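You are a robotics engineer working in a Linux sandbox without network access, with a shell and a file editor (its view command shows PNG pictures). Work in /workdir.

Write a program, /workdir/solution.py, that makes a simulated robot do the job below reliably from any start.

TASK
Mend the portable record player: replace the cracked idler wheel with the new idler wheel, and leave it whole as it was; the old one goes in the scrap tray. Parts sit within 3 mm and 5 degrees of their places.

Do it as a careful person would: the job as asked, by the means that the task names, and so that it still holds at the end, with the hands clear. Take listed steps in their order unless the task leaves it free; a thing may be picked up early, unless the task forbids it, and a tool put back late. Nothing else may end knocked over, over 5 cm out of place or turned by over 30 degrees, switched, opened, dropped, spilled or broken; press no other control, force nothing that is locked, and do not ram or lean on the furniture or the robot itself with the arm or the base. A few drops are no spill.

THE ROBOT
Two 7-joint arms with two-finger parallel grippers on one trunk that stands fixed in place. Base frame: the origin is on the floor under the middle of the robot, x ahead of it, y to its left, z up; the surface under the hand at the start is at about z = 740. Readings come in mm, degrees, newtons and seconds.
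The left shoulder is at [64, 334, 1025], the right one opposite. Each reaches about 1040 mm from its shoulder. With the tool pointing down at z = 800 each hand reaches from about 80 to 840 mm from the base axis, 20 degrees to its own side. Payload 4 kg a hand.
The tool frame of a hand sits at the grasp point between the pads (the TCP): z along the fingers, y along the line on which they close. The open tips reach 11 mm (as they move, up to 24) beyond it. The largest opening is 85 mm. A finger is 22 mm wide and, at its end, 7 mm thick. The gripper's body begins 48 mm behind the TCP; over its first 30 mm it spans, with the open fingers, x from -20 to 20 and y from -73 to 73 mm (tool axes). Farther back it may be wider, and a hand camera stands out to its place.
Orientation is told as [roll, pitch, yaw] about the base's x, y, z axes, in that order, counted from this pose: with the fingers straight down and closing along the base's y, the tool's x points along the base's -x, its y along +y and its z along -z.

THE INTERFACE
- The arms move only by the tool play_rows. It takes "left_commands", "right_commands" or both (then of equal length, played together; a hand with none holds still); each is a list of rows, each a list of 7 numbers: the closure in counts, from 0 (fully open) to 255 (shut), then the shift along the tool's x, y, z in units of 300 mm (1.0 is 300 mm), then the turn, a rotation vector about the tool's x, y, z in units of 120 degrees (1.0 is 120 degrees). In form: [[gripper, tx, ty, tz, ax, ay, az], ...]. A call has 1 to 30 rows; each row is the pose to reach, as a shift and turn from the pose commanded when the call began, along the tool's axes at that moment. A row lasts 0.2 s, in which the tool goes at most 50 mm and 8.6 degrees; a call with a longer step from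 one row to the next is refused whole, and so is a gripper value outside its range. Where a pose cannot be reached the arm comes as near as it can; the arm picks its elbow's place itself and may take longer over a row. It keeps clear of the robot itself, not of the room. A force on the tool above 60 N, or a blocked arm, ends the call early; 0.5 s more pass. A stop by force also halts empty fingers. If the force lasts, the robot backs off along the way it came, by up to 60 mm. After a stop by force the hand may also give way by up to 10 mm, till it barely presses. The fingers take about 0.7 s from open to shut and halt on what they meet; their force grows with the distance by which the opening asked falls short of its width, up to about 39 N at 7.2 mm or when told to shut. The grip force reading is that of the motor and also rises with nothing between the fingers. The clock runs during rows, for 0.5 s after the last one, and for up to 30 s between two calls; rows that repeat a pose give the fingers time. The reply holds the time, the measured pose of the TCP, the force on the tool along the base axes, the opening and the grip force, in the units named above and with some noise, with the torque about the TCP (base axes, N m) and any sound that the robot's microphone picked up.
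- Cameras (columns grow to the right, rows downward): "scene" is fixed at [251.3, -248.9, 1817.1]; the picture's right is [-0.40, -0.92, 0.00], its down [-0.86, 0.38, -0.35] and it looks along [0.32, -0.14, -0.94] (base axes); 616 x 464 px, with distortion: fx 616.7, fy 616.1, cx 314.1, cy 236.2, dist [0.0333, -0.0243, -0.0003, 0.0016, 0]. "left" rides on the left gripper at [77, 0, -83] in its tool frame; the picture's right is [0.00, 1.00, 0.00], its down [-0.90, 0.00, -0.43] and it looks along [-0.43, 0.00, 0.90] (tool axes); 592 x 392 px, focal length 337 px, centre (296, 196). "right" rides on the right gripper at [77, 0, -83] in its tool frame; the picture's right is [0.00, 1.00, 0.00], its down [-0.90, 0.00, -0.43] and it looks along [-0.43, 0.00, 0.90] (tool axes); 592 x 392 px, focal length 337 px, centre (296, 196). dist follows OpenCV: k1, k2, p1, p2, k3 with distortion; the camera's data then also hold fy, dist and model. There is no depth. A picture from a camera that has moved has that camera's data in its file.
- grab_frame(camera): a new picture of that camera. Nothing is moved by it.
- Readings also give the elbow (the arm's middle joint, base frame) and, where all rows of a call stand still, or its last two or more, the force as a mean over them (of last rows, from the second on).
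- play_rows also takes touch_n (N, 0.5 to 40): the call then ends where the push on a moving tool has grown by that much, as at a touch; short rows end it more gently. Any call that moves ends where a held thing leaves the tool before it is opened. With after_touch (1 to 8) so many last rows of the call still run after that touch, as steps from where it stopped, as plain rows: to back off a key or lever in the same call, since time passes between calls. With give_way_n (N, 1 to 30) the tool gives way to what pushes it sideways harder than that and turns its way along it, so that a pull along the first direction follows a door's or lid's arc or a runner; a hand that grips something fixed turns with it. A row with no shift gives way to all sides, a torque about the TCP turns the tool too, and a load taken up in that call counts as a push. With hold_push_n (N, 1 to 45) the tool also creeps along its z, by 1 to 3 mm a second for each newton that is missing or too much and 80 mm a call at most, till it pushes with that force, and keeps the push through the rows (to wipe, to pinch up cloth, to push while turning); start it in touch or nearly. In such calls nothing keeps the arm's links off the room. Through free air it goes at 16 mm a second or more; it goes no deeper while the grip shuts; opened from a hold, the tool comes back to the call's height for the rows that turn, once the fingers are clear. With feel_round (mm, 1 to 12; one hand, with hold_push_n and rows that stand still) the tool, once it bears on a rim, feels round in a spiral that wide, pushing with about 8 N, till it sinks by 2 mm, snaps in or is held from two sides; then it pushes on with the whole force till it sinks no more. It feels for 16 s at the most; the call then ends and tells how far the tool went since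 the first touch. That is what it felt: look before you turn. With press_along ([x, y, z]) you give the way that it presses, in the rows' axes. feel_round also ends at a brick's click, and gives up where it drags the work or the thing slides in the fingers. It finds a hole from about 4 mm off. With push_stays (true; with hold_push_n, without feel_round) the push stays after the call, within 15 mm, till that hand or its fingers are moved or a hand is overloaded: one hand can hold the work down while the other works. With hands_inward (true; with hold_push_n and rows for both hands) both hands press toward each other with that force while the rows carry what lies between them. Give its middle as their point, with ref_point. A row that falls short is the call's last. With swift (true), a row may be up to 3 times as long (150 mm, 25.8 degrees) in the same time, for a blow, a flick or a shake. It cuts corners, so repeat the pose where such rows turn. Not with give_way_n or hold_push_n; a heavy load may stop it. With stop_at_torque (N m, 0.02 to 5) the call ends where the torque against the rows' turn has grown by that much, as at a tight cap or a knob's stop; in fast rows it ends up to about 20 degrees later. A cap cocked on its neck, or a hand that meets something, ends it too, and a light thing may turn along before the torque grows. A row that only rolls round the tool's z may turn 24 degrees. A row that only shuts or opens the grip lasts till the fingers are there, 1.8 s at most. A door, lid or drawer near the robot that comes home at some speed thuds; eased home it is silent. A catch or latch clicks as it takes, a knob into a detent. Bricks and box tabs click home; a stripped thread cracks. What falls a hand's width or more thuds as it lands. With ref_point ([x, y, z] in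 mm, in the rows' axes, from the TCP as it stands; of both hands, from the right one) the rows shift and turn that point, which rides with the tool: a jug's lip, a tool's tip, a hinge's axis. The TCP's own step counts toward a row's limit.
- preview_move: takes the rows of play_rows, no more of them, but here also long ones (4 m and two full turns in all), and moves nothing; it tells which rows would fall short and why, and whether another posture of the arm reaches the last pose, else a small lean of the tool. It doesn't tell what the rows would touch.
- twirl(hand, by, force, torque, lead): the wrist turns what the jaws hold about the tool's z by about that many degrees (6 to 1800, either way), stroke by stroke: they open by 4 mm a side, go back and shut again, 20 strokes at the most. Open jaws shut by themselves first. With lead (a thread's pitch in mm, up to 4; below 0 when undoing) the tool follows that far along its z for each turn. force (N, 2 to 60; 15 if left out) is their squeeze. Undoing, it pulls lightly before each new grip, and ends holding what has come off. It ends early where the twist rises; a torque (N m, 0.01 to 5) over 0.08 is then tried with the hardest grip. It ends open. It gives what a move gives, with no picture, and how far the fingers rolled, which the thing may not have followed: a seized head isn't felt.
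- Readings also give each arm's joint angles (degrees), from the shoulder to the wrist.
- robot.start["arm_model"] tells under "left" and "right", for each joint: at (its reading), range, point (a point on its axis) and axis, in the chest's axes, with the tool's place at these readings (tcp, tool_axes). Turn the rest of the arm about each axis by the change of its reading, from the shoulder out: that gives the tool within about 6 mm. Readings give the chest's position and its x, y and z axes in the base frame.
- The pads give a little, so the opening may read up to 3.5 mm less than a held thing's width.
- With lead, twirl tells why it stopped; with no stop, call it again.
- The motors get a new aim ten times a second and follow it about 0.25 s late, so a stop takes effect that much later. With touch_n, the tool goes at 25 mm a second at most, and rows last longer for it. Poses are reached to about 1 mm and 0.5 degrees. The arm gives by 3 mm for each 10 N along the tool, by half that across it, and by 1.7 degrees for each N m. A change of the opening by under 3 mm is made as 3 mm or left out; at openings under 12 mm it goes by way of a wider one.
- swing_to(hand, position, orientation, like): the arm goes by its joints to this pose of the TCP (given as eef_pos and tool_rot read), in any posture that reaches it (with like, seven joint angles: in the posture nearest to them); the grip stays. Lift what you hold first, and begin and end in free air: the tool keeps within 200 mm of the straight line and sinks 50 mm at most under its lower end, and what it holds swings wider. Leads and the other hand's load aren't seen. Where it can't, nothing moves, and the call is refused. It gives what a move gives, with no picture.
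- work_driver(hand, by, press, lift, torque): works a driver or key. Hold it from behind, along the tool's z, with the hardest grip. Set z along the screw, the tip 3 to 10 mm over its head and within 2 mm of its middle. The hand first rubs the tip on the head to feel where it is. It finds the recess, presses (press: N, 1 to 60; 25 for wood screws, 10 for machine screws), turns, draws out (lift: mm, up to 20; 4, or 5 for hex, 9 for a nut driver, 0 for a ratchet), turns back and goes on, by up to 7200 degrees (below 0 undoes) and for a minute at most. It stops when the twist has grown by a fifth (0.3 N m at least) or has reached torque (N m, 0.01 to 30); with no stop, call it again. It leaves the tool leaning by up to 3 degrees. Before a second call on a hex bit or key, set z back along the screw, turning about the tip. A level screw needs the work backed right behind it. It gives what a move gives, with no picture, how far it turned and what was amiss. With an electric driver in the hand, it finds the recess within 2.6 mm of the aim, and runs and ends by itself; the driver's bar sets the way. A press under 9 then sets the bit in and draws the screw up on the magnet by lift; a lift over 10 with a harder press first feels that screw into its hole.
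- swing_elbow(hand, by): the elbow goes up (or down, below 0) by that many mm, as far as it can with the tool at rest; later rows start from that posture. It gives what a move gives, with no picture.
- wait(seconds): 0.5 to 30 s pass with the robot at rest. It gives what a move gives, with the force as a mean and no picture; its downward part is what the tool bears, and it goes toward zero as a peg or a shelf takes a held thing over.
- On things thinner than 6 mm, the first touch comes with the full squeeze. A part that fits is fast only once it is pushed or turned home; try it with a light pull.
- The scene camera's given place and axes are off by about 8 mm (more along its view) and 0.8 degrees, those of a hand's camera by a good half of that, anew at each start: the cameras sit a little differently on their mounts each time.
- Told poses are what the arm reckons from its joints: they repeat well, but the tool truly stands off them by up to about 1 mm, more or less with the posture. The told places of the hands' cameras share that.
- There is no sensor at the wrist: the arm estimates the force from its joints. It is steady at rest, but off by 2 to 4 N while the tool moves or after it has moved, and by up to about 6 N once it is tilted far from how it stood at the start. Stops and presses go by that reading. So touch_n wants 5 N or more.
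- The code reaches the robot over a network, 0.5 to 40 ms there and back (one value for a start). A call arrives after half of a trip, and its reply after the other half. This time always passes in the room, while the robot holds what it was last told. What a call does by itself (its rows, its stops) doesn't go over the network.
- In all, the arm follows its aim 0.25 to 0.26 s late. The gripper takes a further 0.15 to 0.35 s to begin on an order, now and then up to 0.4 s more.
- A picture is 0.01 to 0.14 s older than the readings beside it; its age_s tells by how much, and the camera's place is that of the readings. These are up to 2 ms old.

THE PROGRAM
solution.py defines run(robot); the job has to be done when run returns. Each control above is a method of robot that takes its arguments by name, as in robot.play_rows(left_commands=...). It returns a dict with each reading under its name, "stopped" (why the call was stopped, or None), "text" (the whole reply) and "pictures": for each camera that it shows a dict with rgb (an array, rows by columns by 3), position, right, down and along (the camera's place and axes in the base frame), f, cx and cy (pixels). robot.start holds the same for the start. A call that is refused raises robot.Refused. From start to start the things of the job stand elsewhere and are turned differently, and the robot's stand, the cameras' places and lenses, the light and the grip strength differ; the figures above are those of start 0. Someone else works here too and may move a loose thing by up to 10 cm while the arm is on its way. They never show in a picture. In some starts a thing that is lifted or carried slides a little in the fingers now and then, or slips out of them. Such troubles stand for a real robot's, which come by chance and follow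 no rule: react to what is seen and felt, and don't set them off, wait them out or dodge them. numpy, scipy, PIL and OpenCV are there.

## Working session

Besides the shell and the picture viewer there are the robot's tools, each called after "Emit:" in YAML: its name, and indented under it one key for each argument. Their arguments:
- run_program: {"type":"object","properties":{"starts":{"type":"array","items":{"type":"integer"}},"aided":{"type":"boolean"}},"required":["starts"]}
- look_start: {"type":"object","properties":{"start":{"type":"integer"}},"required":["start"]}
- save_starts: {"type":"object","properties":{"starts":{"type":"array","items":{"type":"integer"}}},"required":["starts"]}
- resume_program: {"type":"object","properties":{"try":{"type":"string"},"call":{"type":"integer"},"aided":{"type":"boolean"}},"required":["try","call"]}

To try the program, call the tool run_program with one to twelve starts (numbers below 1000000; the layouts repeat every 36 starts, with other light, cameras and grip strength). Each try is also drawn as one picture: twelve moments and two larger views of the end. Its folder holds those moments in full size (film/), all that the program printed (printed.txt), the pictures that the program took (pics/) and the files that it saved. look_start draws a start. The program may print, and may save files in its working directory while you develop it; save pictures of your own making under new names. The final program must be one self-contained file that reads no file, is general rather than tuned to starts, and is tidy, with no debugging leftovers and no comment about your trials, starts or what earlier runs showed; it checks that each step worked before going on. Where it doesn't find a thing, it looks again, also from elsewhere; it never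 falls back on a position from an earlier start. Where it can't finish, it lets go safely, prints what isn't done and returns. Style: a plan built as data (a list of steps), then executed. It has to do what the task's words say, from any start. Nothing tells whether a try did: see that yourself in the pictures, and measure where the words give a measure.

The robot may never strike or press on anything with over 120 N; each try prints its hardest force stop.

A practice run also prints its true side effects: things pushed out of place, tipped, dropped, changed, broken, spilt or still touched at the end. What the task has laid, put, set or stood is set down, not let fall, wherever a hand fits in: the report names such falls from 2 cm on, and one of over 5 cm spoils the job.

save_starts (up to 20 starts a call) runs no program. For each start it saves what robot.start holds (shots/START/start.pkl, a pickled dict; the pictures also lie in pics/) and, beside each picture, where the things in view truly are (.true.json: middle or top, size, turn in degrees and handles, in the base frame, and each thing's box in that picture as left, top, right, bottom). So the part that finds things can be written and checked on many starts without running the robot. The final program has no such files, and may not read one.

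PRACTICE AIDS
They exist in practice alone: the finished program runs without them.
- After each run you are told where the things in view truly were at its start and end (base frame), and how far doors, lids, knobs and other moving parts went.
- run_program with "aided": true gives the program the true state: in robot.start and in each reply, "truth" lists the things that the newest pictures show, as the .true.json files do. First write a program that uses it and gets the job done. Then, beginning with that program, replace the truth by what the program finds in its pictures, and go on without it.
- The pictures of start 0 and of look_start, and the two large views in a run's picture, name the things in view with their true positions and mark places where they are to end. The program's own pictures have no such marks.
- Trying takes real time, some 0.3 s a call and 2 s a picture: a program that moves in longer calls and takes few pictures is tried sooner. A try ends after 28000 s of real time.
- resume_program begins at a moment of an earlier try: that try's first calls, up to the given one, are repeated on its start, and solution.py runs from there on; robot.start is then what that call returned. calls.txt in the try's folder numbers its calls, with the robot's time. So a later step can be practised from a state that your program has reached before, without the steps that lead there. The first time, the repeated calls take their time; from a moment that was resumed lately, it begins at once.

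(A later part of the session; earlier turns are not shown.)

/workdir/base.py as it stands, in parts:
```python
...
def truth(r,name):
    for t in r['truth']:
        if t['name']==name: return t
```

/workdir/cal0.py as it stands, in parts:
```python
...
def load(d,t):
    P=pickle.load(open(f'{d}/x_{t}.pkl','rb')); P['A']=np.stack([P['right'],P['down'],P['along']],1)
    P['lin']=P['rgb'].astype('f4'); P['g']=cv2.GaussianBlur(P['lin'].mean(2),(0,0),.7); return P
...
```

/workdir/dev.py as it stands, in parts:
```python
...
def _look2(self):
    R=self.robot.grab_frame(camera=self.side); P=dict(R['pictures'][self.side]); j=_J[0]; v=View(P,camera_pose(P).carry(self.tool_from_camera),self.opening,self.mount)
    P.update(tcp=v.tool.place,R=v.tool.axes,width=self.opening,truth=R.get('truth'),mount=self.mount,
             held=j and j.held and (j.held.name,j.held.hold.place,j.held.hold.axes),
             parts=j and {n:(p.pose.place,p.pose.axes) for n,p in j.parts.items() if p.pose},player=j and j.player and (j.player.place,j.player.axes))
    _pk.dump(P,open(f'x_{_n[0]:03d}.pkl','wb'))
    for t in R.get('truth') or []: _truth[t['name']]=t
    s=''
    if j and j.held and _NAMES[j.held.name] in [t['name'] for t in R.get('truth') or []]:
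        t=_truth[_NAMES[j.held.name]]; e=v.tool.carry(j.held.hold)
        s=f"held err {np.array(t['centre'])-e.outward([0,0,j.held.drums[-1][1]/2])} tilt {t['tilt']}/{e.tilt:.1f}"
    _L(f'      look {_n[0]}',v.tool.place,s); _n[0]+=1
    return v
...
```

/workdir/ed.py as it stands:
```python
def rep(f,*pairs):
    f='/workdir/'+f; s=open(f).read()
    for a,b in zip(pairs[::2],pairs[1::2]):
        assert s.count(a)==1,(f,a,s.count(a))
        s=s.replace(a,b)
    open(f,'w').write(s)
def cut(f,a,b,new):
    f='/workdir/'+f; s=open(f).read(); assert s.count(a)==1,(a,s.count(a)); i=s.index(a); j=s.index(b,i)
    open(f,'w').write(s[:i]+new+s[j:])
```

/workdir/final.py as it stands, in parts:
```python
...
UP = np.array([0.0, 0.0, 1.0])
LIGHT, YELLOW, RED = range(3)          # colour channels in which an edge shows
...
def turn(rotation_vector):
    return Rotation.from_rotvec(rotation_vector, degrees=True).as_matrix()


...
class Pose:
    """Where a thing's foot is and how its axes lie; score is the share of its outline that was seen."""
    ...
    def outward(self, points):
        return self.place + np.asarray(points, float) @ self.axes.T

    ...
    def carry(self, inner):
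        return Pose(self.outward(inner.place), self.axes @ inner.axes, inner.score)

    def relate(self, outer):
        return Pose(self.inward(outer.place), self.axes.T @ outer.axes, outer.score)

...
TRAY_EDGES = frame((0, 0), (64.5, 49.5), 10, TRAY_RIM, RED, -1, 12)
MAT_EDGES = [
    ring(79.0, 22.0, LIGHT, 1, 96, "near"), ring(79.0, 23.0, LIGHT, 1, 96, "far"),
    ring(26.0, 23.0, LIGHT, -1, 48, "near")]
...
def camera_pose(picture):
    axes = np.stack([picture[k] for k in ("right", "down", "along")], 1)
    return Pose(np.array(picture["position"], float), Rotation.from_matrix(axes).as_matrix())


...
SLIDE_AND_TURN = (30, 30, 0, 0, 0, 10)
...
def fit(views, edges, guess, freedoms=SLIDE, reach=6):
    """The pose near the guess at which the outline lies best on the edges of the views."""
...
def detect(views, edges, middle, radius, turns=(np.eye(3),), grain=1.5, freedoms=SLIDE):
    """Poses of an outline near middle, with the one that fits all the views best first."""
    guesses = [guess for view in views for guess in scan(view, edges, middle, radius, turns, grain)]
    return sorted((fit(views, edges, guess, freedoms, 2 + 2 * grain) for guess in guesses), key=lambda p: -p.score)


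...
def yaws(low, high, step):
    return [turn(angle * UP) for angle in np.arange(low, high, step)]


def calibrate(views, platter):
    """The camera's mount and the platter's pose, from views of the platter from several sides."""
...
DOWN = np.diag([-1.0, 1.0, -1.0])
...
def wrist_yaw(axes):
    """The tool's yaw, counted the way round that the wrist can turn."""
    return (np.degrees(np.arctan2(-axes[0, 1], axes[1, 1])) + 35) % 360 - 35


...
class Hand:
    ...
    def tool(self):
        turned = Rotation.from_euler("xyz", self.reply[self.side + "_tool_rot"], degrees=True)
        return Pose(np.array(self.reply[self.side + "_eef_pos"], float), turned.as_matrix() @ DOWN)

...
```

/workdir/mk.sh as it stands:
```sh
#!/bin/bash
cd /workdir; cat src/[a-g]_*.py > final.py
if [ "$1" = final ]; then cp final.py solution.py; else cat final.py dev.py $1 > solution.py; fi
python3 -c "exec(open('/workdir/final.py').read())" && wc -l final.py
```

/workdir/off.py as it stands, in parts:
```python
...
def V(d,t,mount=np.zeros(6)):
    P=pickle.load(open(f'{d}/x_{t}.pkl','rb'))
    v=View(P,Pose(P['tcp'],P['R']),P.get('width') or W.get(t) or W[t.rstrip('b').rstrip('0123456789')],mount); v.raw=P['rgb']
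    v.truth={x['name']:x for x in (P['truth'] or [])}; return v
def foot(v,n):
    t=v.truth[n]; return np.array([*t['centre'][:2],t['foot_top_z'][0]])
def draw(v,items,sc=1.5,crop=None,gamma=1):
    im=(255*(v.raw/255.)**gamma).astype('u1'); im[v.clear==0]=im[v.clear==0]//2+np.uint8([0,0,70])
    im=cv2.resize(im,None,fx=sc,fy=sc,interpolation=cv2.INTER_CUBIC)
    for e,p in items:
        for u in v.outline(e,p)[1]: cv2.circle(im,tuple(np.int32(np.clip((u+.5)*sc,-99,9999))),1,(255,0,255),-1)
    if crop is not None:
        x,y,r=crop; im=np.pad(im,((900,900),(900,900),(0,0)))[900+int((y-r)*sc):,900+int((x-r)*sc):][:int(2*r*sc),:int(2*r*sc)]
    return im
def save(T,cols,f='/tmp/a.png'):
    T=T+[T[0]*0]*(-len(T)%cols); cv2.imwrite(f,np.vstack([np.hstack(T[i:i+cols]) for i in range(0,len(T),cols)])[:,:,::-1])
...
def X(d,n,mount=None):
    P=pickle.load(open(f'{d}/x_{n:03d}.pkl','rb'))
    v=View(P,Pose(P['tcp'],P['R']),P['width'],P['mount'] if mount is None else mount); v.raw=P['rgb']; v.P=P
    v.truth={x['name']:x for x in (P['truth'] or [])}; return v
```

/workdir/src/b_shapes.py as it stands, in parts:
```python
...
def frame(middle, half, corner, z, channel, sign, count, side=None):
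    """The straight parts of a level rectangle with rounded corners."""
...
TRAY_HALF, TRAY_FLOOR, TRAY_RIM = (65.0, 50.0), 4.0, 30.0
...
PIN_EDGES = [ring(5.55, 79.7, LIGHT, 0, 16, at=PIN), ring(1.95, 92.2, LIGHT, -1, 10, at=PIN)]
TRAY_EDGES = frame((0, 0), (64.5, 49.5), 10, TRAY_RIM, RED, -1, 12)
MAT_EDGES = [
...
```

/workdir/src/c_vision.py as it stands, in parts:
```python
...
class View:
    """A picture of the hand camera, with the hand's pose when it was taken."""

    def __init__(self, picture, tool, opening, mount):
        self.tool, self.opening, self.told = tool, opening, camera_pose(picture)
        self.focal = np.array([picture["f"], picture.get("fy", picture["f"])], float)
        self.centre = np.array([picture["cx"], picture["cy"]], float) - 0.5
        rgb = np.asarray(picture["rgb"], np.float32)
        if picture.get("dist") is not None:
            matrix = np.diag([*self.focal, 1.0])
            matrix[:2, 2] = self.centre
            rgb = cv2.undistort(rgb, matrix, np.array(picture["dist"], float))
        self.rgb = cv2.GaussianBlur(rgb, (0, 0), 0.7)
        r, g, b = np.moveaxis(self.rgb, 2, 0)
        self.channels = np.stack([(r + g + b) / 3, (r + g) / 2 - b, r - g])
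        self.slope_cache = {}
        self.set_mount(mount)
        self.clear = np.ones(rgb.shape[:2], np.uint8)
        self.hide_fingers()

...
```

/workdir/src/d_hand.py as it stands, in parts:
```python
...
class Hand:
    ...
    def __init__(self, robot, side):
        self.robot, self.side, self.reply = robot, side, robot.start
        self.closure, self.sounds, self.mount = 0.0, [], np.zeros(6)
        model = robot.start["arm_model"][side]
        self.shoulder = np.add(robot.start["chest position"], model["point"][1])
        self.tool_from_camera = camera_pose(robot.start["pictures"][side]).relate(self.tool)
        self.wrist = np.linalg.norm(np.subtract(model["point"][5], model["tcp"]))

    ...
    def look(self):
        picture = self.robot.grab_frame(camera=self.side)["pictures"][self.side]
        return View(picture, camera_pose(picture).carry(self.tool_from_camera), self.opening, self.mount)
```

View /workdir/runs/012_start4/film.png

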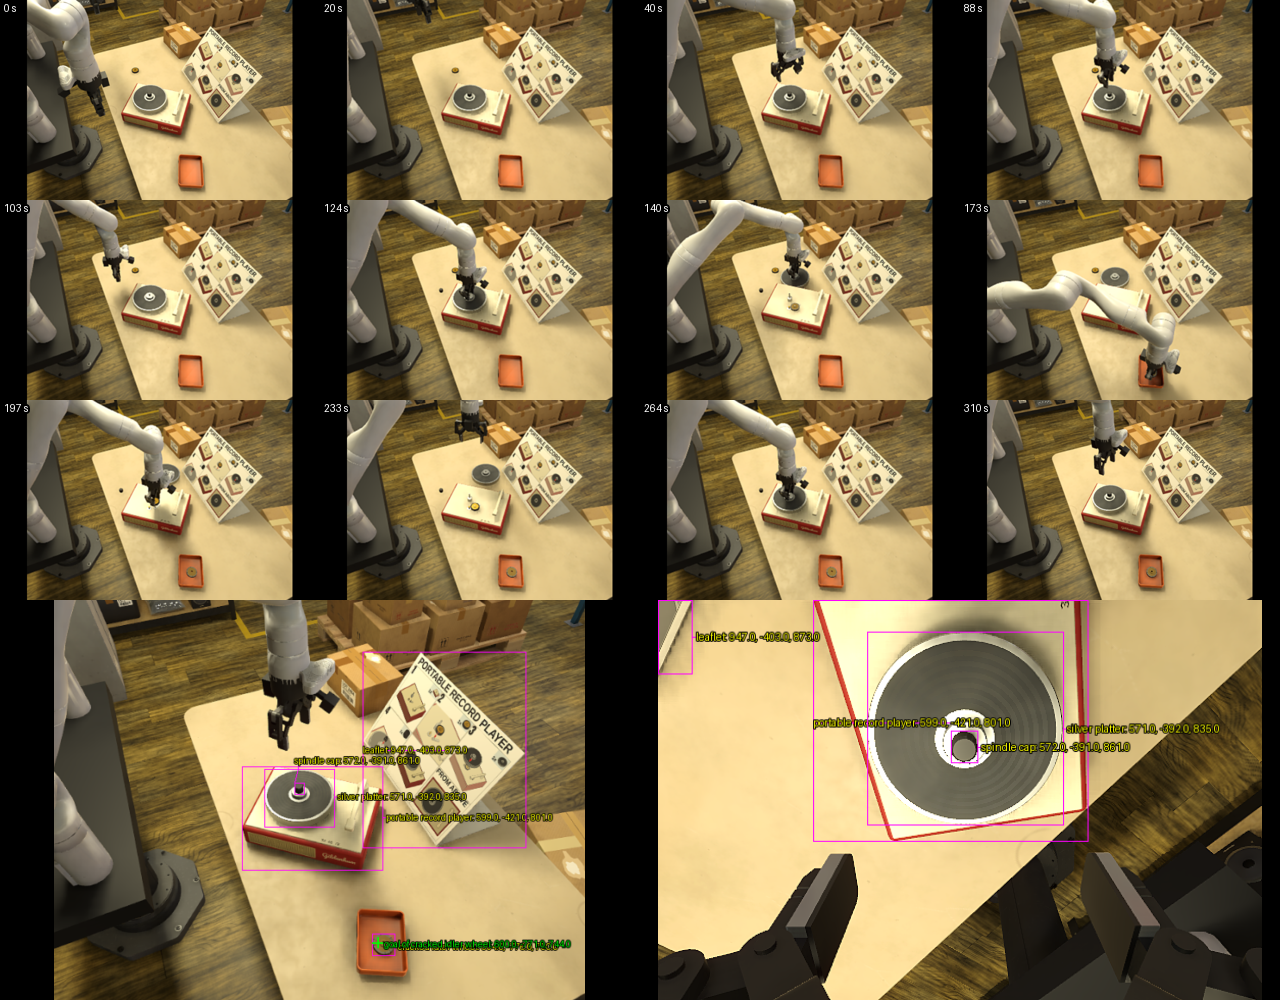

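```bash
cd /workdir && ls runs/012_start4 | head -20; ls runs/012_start4/pics | head; cat runs/012_start4/pics/$(ls runs/012_start4/pics | grep json | grep -v true| sed -n 8p); cat > t11.py <<'E'
from off import *
np.set_printoptions(precision=3)
for d in ['runs/011_start2','runs/011_start4']:
  for n in range(0,30,2):
    try: P=pickle.load(open(f'{d}/x_{n:03d}.pkl','rb'))
    except: break
    t=Pose(P['tcp'],P['R']); c=camera_pose(P); r=t.relate(c)
    print(n,round(wrist_yaw(t.axes)),r.place,Rotation.from_matrix(r.axes).as_rotvec(degrees=True),P['position'],P['along'])
for s in (2,4,14):
    S=pickle.load(open(f'shots/{s}/start.pkl','rb'))
    t=Pose(np.array(S['right_eef_pos']),Rotation.from_euler('xyz',S['right_tool_rot'],degrees=True).as_matrix()@DOWN); P=S['pictures']['right']
    r=t.relate(camera_pose(P)); print(s,r.place,Rotation.from_matrix(r.axes).as_rotvec(degrees=True),S['right_eef_pos'],S['right_tool_rot'],P['position'],P['along'])
E
python3 t11.py
```

```text
calls.txt
film
film.png
log.txt
pics
printed.txt
solution.py
x_000.pkl
x_001.pkl
x_002.pkl
x_003.pkl
x_004.pkl
x_005.pkl
x_006.pkl
x_007.pkl
x_008.pkl
x_009.pkl
x_010.pkl
x_011.pkl
x_012.pkl
000_left.json
000_left.png
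000_right.json
000_right.png
000_scene.json
000_scene.png
007_right.json
007_right.png
010_right.json
010_right.png
{"position": [595.7, -457.2, 1202.5], "right": [-0.0854, -0.9964, 0.0036], "down": [-0.8987, 0.0786, 0.4314], "along": [-0.4302, 0.0336, -0.9021], "f": 337.2, "cx": 296.0, "cy": 196.0, "age_s": 0.03}0 0 [ 77.795  -0.64  -83.328] [-20.036 -19.943  88.314] [ 402.4 -700.9 1202.9] [ 0.427  0.002 -0.904]
2 35 [ 77.768   0.163 -83.464] [-20.059 -20.004  88.34 ] [ 476.2 -244.4 1204. ] [ 0.351  0.248 -0.903]
4 175 [ 76.36    0.467 -83.199] [-19.978 -20.051  88.295] [ 596.4 -456.7 1204.4] [-0.43   0.032 -0.902]
6 6 [ 77.735  -0.508 -83.67 ] [-20.054 -19.939  88.311] [ 510.1 -421.4  991.4] [ 0.425  0.055 -0.903]
8 96 [ 77.196   0.397 -83.232] [-20.117 -20.027  88.308] [ 594.9 -489.3 1064.1] [-0.047  0.426 -0.903]
10 141 [ 76.902   0.492 -83.198] [-20.067 -20.039  88.305] [ 606.4 -421.1 1016.7] [-0.333  0.268 -0.904]
12 64 [ 77.676   0.082 -83.295] [-20.067 -19.939  88.287] [ 551.5 -484.6 1036.7] [ 0.185  0.384 -0.905]
14 65 [ 77.697   0.386 -83.299] [-20.066 -20.017  88.358] [ 552.6 -486.3  963.4] [ 0.182  0.391 -0.902]
16 65 [ 77.612   0.351 -83.399] [-20.04  -20.038  88.338] [ 553.1 -486.4  988. ] [ 0.181  0.392 -0.902]
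18 60 [ 77.542   0.067 -83.43 ] [-19.991 -19.979  88.376] [ 396.9 -758.8  941.1] [ 0.214  0.37  -0.904]
20 65 [ 77.609   0.247 -83.267] [-20.063 -19.985  88.28 ] [ 550.2 -485.  1023.2] [ 0.186  0.387 -0.903]
22 65 [ 77.56    0.136 -83.3  ] [-20.08  -19.921  88.328] [ 551.7 -486.3  948.2] [ 0.184  0.389 -0.903]
24 61 [ 77.555   0.274 -83.431] [-20.065 -19.97   88.335] [ 454.7 -183.4  910.4] [ 0.207  0.374 -0.904]
26 65 [ 77.605   0.166 -83.435] [-20.054 -19.991  88.333] [ 503.5 -514.1  951.2] [ 0.181  0.393 -0.902]
28 20 [ 77.643  -0.463 -83.101] [-20.04 -19.98  88.32] [ 495.7 -821.3  961. ] [ 0.404  0.149 -0.902]
0 0 [ 75.988  -1.196 -81.83 ] [-19.934 -19.896  88.268] [ 405.1 -701.7 1202.7] [ 0.426 -0.003 -0.905]
2 35 [ 76.605  -0.743 -81.899] [-19.997 -19.882  88.356] [ 476.7 -243.9 1201.6] [ 0.347  0.245 -0.905]
4 175 [ 76.408   1.059 -82.004] [-19.971 -20.07   88.335] [ 595.  -458.7 1200.5] [-0.429  0.042 -0.902]
6 10 [ 75.714  -0.88  -81.836] [-19.936 -19.914  88.281] [ 500.3 -400.7  989.7] [ 0.424  0.076 -0.902]
8 100 [ 76.934   0.236 -81.866] [-20.017 -19.944  88.302] [ 586.7 -462.6 1062.5] [-0.07   0.423 -0.903]
10 144 [ 77.008   0.736 -81.798] [-20.077 -19.997  88.351] [ 597.1 -392.  1015.7] [-0.346  0.249 -0.904]
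12 9 [ 76.022  -1.015 -82.031] [-19.889 -19.92   88.359] [ 499.9 -399.8 1061.5] [ 0.425  0.069 -0.903]
14 54 [ 76.733  -0.814 -81.872] [-19.991 -19.867  88.283] [ 570.3 -410.5 1014.5] [ 0.251  0.352 -0.902]
16 99 [ 77.366  -0.157 -82.062] [-20.115 -19.892  88.296] [ 586.9 -462.9  990.6] [-0.07   0.419 -0.905]
18 189 [ 76.072   0.983 -81.906] [-20.045 -20.011  88.289] [ 649.9 -375.5 1021.6] [-0.426 -0.066 -0.902]
20 9 [ 76.011  -1.053 -81.967] [-19.913 -19.9    88.305] [ 499.1 -400.7  990.8] [ 0.421  0.07  -0.904]
22 100 [ 77.011   0.156 -81.932] [-20.09  -19.983  88.335] [ 587.3 -462.9 1061.9] [-0.071  0.422 -0.904]
24 144 [ 76.7     0.647 -82.103] [-20.038 -19.993  88.292] [ 596.5 -392.4 1015.3] [-0.349  0.252 -0.902]
26 10 [ 76.245  -1.215 -81.768] [-20.006 -19.883  88.291] [ 498.8 -401.7 1061.2] [ 0.431  0.074 -0.899]
28 54 [ 76.946  -0.95  -81.932] [-19.987 -19.951  88.285] [ 571.  -409.4 1014.9] [ 0.251  0.345 -0.904]
2 [ 77.401  -0.765 -83.4  ] [-20.001 -19.892  88.385] [256.3, -381.6, 1098.5] [0.0, 0.0, 0.1] [ 178.9 -382.5 1181.9] [ 0.429  0.002 -0.903]
4 [ 76.1  -0.7 -81.8] [-19.956 -19.92   88.366] [340.2, -522.1, 1050.1] [0.0, 0.0, 0.0] [ 264.1 -522.8 1131.9] [ 0.429  0.001 -0.903]
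14 [ 76.6   0.7 -83.3] [-19.841 -20.041  88.262] [422.7, -462.8, 1138.0] [0.0, 0.0, 0.0] [ 346.1 -462.1 1221.3] [ 0.429 -0.002 -0.903]
```

```bash
cd /workdir && cat > t11.py <<'E'
from off import *
np.set_printoptions(precision=2)
for d,s in [('runs/011_start2',2),('runs/011_start4',4),('runs/011_start14',14)]:
  S=pickle.load(open(f'shots/{s}/start.pkl','rb'))
  t=Pose(np.array(S['right_eef_pos']),Rotation.from_euler('xyz',S['right_tool_rot'],degrees=True).as_matrix()@DOWN); rel=t.relate(camera_pose(S['pictures']['right']))
  for mode in 'abc':
    vs=[X(d,n,np.zeros(6)) for n in range(5,12)]
    for v in vs:
        if mode=='b': v.told=v.tool.carry(rel)
        if mode=='c': v.told=Pose(v.tool.outward(rel.place),v.told.axes)
    tr=foot(vs[0],'silver platter'); tr[2]=818
    m,p=calibrate(vs,Pose(tr))
    e=np.array([fit([v],MAT_EDGES,p).place-p.place for v in vs])[:,:2]
    print(s,mode,m,p.place-tr,'rms',np.sqrt((e**2).sum(1).mean()).round(2),abs(e).max().round(2))
E
python3 t11.py
```

```text
2 a [-0.18  3.48 -9.11  0.39 -0.39  0.16] [-0.56  0.    0.  ] rms 0.21 0.33
2 b [ 0.03  3.44 -9.02  0.2  -0.25 -0.02] [0.09 0.23 0.  ] rms 0.1 0.14
2 c [ 0.47  3.61 -8.98  0.3  -0.33 -0.06] [0.07 0.49 0.  ] rms 0.11 0.19
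4 a [ -2.14   2.41 -13.17   0.32  -0.45   0.27] [ 0.48 -1.37  0.  ] rms 0.19 0.35
4 b [ -1.56   2.57 -13.01   0.3   -0.4    0.31] [ 0.37 -0.41  0.  ] rms 0.11 0.15
4 c [ -1.72   2.38 -13.06   0.3   -0.34   0.26] [ 0.17 -0.4   0.  ] rms 0.15 0.28
14 a [-0.72 -0.95 -4.72 -0.29 -0.22 -0.44] [-0.24  0.78  0.  ] rms 0.09 0.14
14 b [-1.35 -0.82 -4.87 -0.19 -0.18  0.01] [-0.31  0.31  0.  ] rms 0.14 0.22
14 c [-1.52 -1.15 -4.93 -0.26 -0.25 -0.01] [-0.76  0.01  0.  ] rms 0.15 0.24
```

```bash
cd /workdir && cat > /tmp/e.py <<'E'
import sys; sys.path.insert(0,'/workdir')
from ed import *
rep('src/c_vision.py','''    def __init__(self, picture, tool, opening, mount):
        self.tool, self.opening, self.told = tool, opening, camera_pose(picture)
''','''    def __init__(self, picture, tool, camera, opening, mount):
        self.tool, self.told, self.opening = tool, tool.carry(camera), opening
''')
rep('src/d_hand.py','''        self.tool_from_camera = camera_pose(robot.start["pictures"][side]).relate(self.tool)
''','''        self.camera = self.tool.relate(camera_pose(robot.start["pictures"][side]))
''','View(picture, camera_pose(picture).carry(self.tool_from_camera), self.opening, self.mount)','View(picture, self.tool, self.camera, self.opening, self.mount)')
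rep('dev.py','View(P,camera_pose(P).carry(self.tool_from_camera),self.opening,self.mount)','View(P,self.tool,self.camera,self.opening,self.mount)',
 "P.update(tcp=v.tool.place,","P.update(cam=(self.camera.place,self.camera.axes),tcp=v.tool.place,")
rep('off.py',"v=View(P,Pose(P['tcp'],P['R']),P['width'],P['mount'] if mount is None else mount)","t=Pose(P['tcp'],P['R']); v=View(P,t,Pose(*P['cam']) if 'cam' in P else t.relate(camera_pose(P)),P['width'],P['mount'] if mount is None else mount)",
"v=View(P,Pose(P['tcp'],P['R']),P.get('width')","tt=Pose(P['tcp'],P['R']); v=View(P,tt,tt.relate(camera_pose(P)),P.get('width')")
E
python3 /tmp/e.py; ./mk.sh; sed -n '/bring new wheel/,/bring platter player/p' runs/012_start14/log.txt | cut -c1-220; cat > t12.py <<'E'
from off import *
T=[]
for d,n,p in [('runs/012_start4',25,(601.8,-773.4,63)),('runs/012_start4',26,(603.7,-774.4,63))]:
    v=X(d,n); T.append(draw(v,[(TRAY_EDGES,Pose(np.array([p[0],p[1],740.3]),turn(p[2]*UP)))],1.3))
save(T,2)
E
python3 t12.py
```

```text
1118 final.py
  > bring new wheel player
  > take new wheel
  > untwist
      play 182.7 29  [818.1  -4.5 839.3] 49 w 64.0 F [-2.7, -1.5, 1.2] J [  25   71   32   30  -48   63 -135]  
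  > follow new wheel
      look 28 [818.9  -4.3 839.1] 
     new wheel [819.4  -0.9 739.9] 1.0  [820.0, -2.0, 746.0]
      play 185.9 13 {'touch_n': 9} [816.7  -4.  792. ] 48 w 64.0 F [0.9, -0.5, 0.5] J [  26   73   30   34  -49   58 -133]  
  > follow new wheel
      look 29 [817.   -4.2 791.8] 
     new wheel [819.4  -0.8 739.9] 1.0  [820.0, -2.0, 746.0]
      play 187.9 7 {'touch_n': 9} [816.8  -4.1 765.3] 49 w 64.0 F [-0.6, 0.6, -0.3] J [  26   75   30   34  -50   56 -132]  
      play 189.9 2  [816.5  -4.5 766.2] 49 w 43.2 F [0.7, 0.4, 0.7] J [  26   75   30   35  -50   55 -131]  
      look 30 [817.1  -3.9 766. ] 
      play 192.1 8  [816.7  -4.4 800.8] 49 w 43.2 F [-0.4, -2.5, -2.1] J [  26   72   30   34  -48   58 -133]  
     hold [ 6.9  0.7 25.7] 1.0
  > put_on_player new wheel
      play 198.6 30  [ 600.7 -321.8  889.3] 49 w 43.2 F [1.6, -1.5, 1.7] J [  7  35  29 100 -55  51 -78]  
      play 199.6 2  [ 600.7 -321.6  889.1] 49 w 43.2 F [1.7, -1.2, 1.8] J [  7  35  29 100 -55  51 -78]  
      look 31 [ 601.2 -321.3  889. ] held err [-0.9 -2.   0.5] tilt 0/0.4
  > check_hold
  > put_on_table new wheel
      play 205.0 24  [ 498.1 -585.   856.5] 50 w 43.2 F [-0.7, 1.4, -1.5] J [-26  43  32  94 -52  67 -48]  
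      look 32 [ 498.5 -584.8  856.4] held err [-1.1 -1.6  0.2] tilt 0/0.2
  > check_hold
      play 209.6 20 {'touch_n': 9} [ 497.3 -584.3  777.8] 50 w 43.2 F [-0.4, 0.5, 0.8] J [-28  50  29  96 -58  60 -41]  
      play 212.6 15 {'touch_n': 6.0} [ 497.1 -584.2  766.1] 50 w 43.2 F [0.0, -0.2, -0.6] J [-29  52  28  97 -60  59 -39] stopped in row 12 (right hand): the force on  
  > release 739.9
      play 213.9 2  [ 497.3 -584.2  766.1] 50 w 54.0 F [0.0, -0.1, -0.5] J [-29  52  28  96 -60  59 -39]  
      play 216.0 8  [ 497.4 -584.   806. ] 50 w 54.0 F [1.2, -0.6, -0.4] J [-28  47  30  96 -56  62 -43]  
  X put_on_player the new wheel sits askew in the hand and has to be taken afresh
  X bring the new wheel sits askew in the hand and has to be taken afresh
  > recover
      play 218.7 11  [ 498.2 -584.4  935. ] 50 w 54.0 F [-1.2, 0.5, -1.8] J [-25  36  34  88 -46  75 -56]  
  > untwist
  > bring new wheel player
  > take new wheel
  > untwist
      play 221.7 10  [ 500.1 -579.8  838.4] 50 w 64.0 F [-0.8, -1.4, 1.1] J [ -5  44  41  92 -34  56 -73]  
  > follow new wheel
      look 33 [ 500.7 -579.8  838.2] 
     new wheel [ 500.  -580.6  739.9] 1.0  [500.0, -581.0, 746.0]
      play 224.9 13 {'touch_n': 9} [ 499.7 -580.6  788.4] 50 w 64.0 F [-1.5, -0.3, 0.3] J [ -7  48  38  94 -37  50 -70]  
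  > follow new wheel
      look 34 [ 500.3 -580.4  788.1] 
     new wheel [ 500.2 -580.4  739.9] 0.99  [500.0, -581.0, 746.0]
      play 226.9 7 {'touch_n': 9} [ 500.3 -580.4  763. ] 50 w 64.0 F [-1.5, -0.2, 1.7] J [ -8  51  36  95 -39  48 -68]  
      play 229.1 2  [ 500.3 -580.3  763.3] 50 w 43.2 F [-1.1, -1.3, 1.4] J [ -8  51  36  95 -38  48 -69]  
      look 35 [ 500.9 -580.4  763.2] 
      play 231.3 8  [ 500.8 -580.6  798.5] 50 w 43.2 F [-0.7, -0.6, -0.7] J [ -7  48  39  94 -36  52 -71]  
     hold [-0.1  0.7 23.3] 1.0
  > put_on_player new wheel
      play 237.0 26  [ 604.3 -318.6  885.3] 50 w 43.2 F [-1.2, 1.2, 1.2] J [  24   45   42   80  -31   67 -108]  
      look 36 [ 604.7 -318.5  885.3] held err [-0.2 -1.1 -0.5] tilt 0/0.3
  > check_hold
      play 238.6 5 {'touch_n': 9} [ 604.2 -318.3  867.8] 49 w 43.2 F [0.5, -0.4, -1.0] J [  24   46   42   81  -32   65 -108]  
      play 240.5 7 {'touch_n': 9} [ 603.7 -318.3  858.7] 49 w 43.2 F [-1.1, -2.1, 1.9] J [  24   47   41   82  -32   64 -108]  
      play 244.2 16 {'touch_n': 8} [ 604.1 -318.1  842.1] 49 w 43.2 F [-1.3, -2.7, 0.8] J [  24   48   41   83  -33   62 -107] stopped in row 16 (right hand): the force on  
  > release 819.4
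      play 245.4 2  [ 604.1 -318.1  842.1] 49 w 54.0 F [-0.9, -2.6, 0.5] J [  24   48   41   83  -33   62 -107]  
      play 247.5 8  [ 603.9 -318.2  882. ] 49 w 54.0 F [-1.0, 0.6, 1.9] J [  24   45   42   80  -31   66 -109]  
  > follow new wheel
      look 37 [ 604.3 -318.2  882. ] 
     new wheel [ 603.9 -318.1  819.4] 0.99  [604.0, -319.0, 825.0]
  > bring platter player
```

View /tmp/a.png

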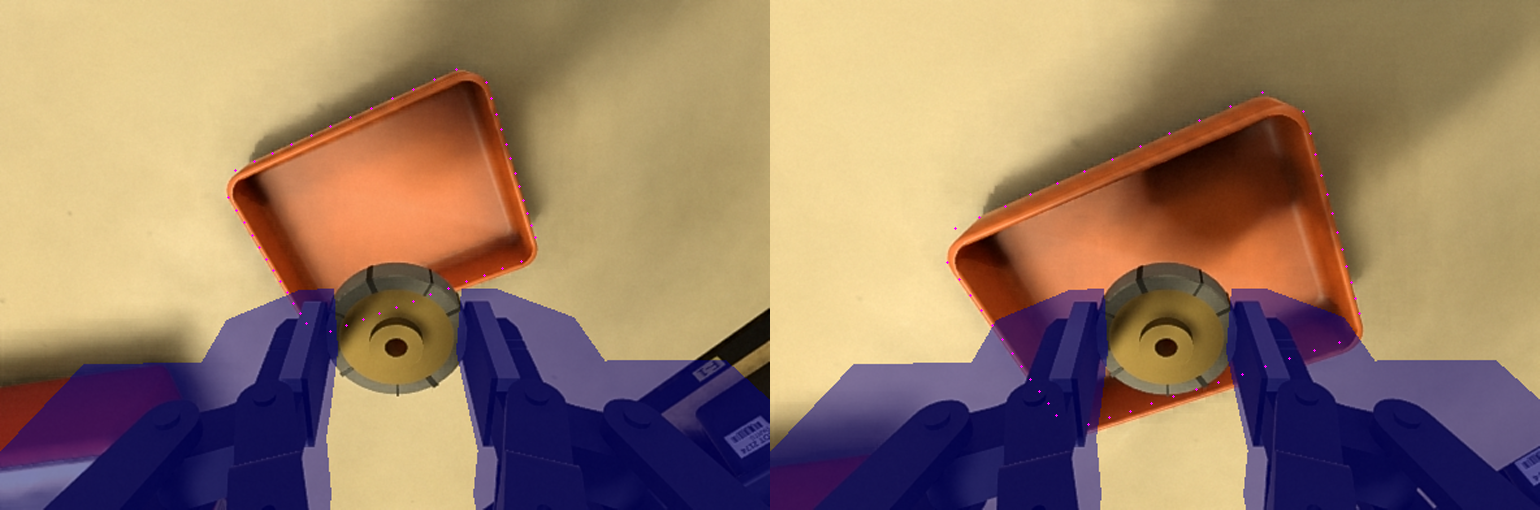

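```bash
cd /workdir && cat > /tmp/e.py <<'E'
import sys; sys.path.insert(0,'/workdir')
from ed import *
rep('src/b_shapes.py','TRAY_EDGES = frame((0, 0), (64.5, 49.5), 10, TRAY_RIM, RED, -1, 12)','''TRAY_EDGES = (frame((0, 0), (64.5, 49.5), 10, TRAY_RIM, RED, -1, 12, "far")
              + frame((0, 0), (64.5, 49.5), 10, 1.0, RED, -1, 12, "near"))''')
E
python3 /tmp/e.py; cat > t12.py <<'E'
from off import *
for d in sorted(glob.glob('runs/012*')):
  vs=[X(d,n,X(d,20).P['mount']) for n in range(0,28)]
  tr=[v.truth['idler scrap'] for v in vs if 'idler scrap' in v.truth][0]
  c=np.array([*(tr.get('top') or tr.get('centre'))[:2],740.])
  for name,V_,r in (('sweep',vs[:5],100),('25',[vs[25]],12),('26',[vs[26]],12)):
    f=detect(V_,TRAY_EDGES,c,r,yaws(0,180,15),4,SLIDE_AND_TURN)[0]; print(d,name,f.place-c,round(f.yaw),round(f.score,2))
E
python3 t12.py; ./mk.sh
```

```text
runs/012_start14 sweep [ 1.31 -0.23  0.  ] 122 0.66
runs/012_start14 25 [3.36 2.06 0.  ] 122 0.71
runs/012_start14 26 [4.5  2.67 0.  ] 122 0.59
runs/012_start2 sweep [-0.74 -1.33  0.  ] 76 0.74
runs/012_start2 25 [ 1.2 -1.4  0. ] 76 0.68
runs/012_start2 26 [ 2.16 -1.62  0.  ] 76 0.76
runs/012_start4 sweep [ 0.15 -2.33  0.  ] 64 0.59
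runs/012_start4 25 [-0.89 -1.09  0.  ] 63 0.65
runs/012_start4 26 [-0.95 -1.14  0.  ] 63 0.88
1119 final.py
```

```bash
cd /workdir && cat > t12.py <<'E'
from off import *
T=[]
for d in sorted(glob.glob('runs/012*'))[:2]:
  vs=[X(d,n) for n in (25,26)]
  tr=[v.truth['idler scrap'] for v in vs if 'idler scrap' in v.truth][0]
  c=np.array([*(tr.get('top') or tr.get('centre'))[:2],740.]); print(tr, vs[0].truth.get('scrap tray'))
  for v in vs:
    f=detect([v],TRAY_EDGES,c,12,yaws(0,180,15),4,SLIDE_AND_TURN)[0]; T.append(draw(v,[(TRAY_EDGES,f)],1.3))
save(T,2)
E
python3 t12.py
```

```text
{'name': 'idler scrap', 'top': [694.0, -633.0, 744.0], 'size': [124.0, 94.0], 'yaw': -58.0} {'name': 'scrap tray', 'centre': [694.0, -633.0, 755.0], 'size': [130.0, 100.0, 30.0], 'yaw': -58.0, 'tilt': 0, 'foot_top_z': [740.0, 770.0]}
{'name': 'idler scrap', 'top': [573.0, -797.0, 744.0], 'size': [124.0, 94.0], 'yaw': -104.0} {'name': 'scrap tray', 'centre': [573.0, -797.0, 755.0], 'size': [130.0, 100.0, 30.0], 'yaw': -104.0, 'tilt': 0, 'foot_top_z': [740.0, 770.0]}
```

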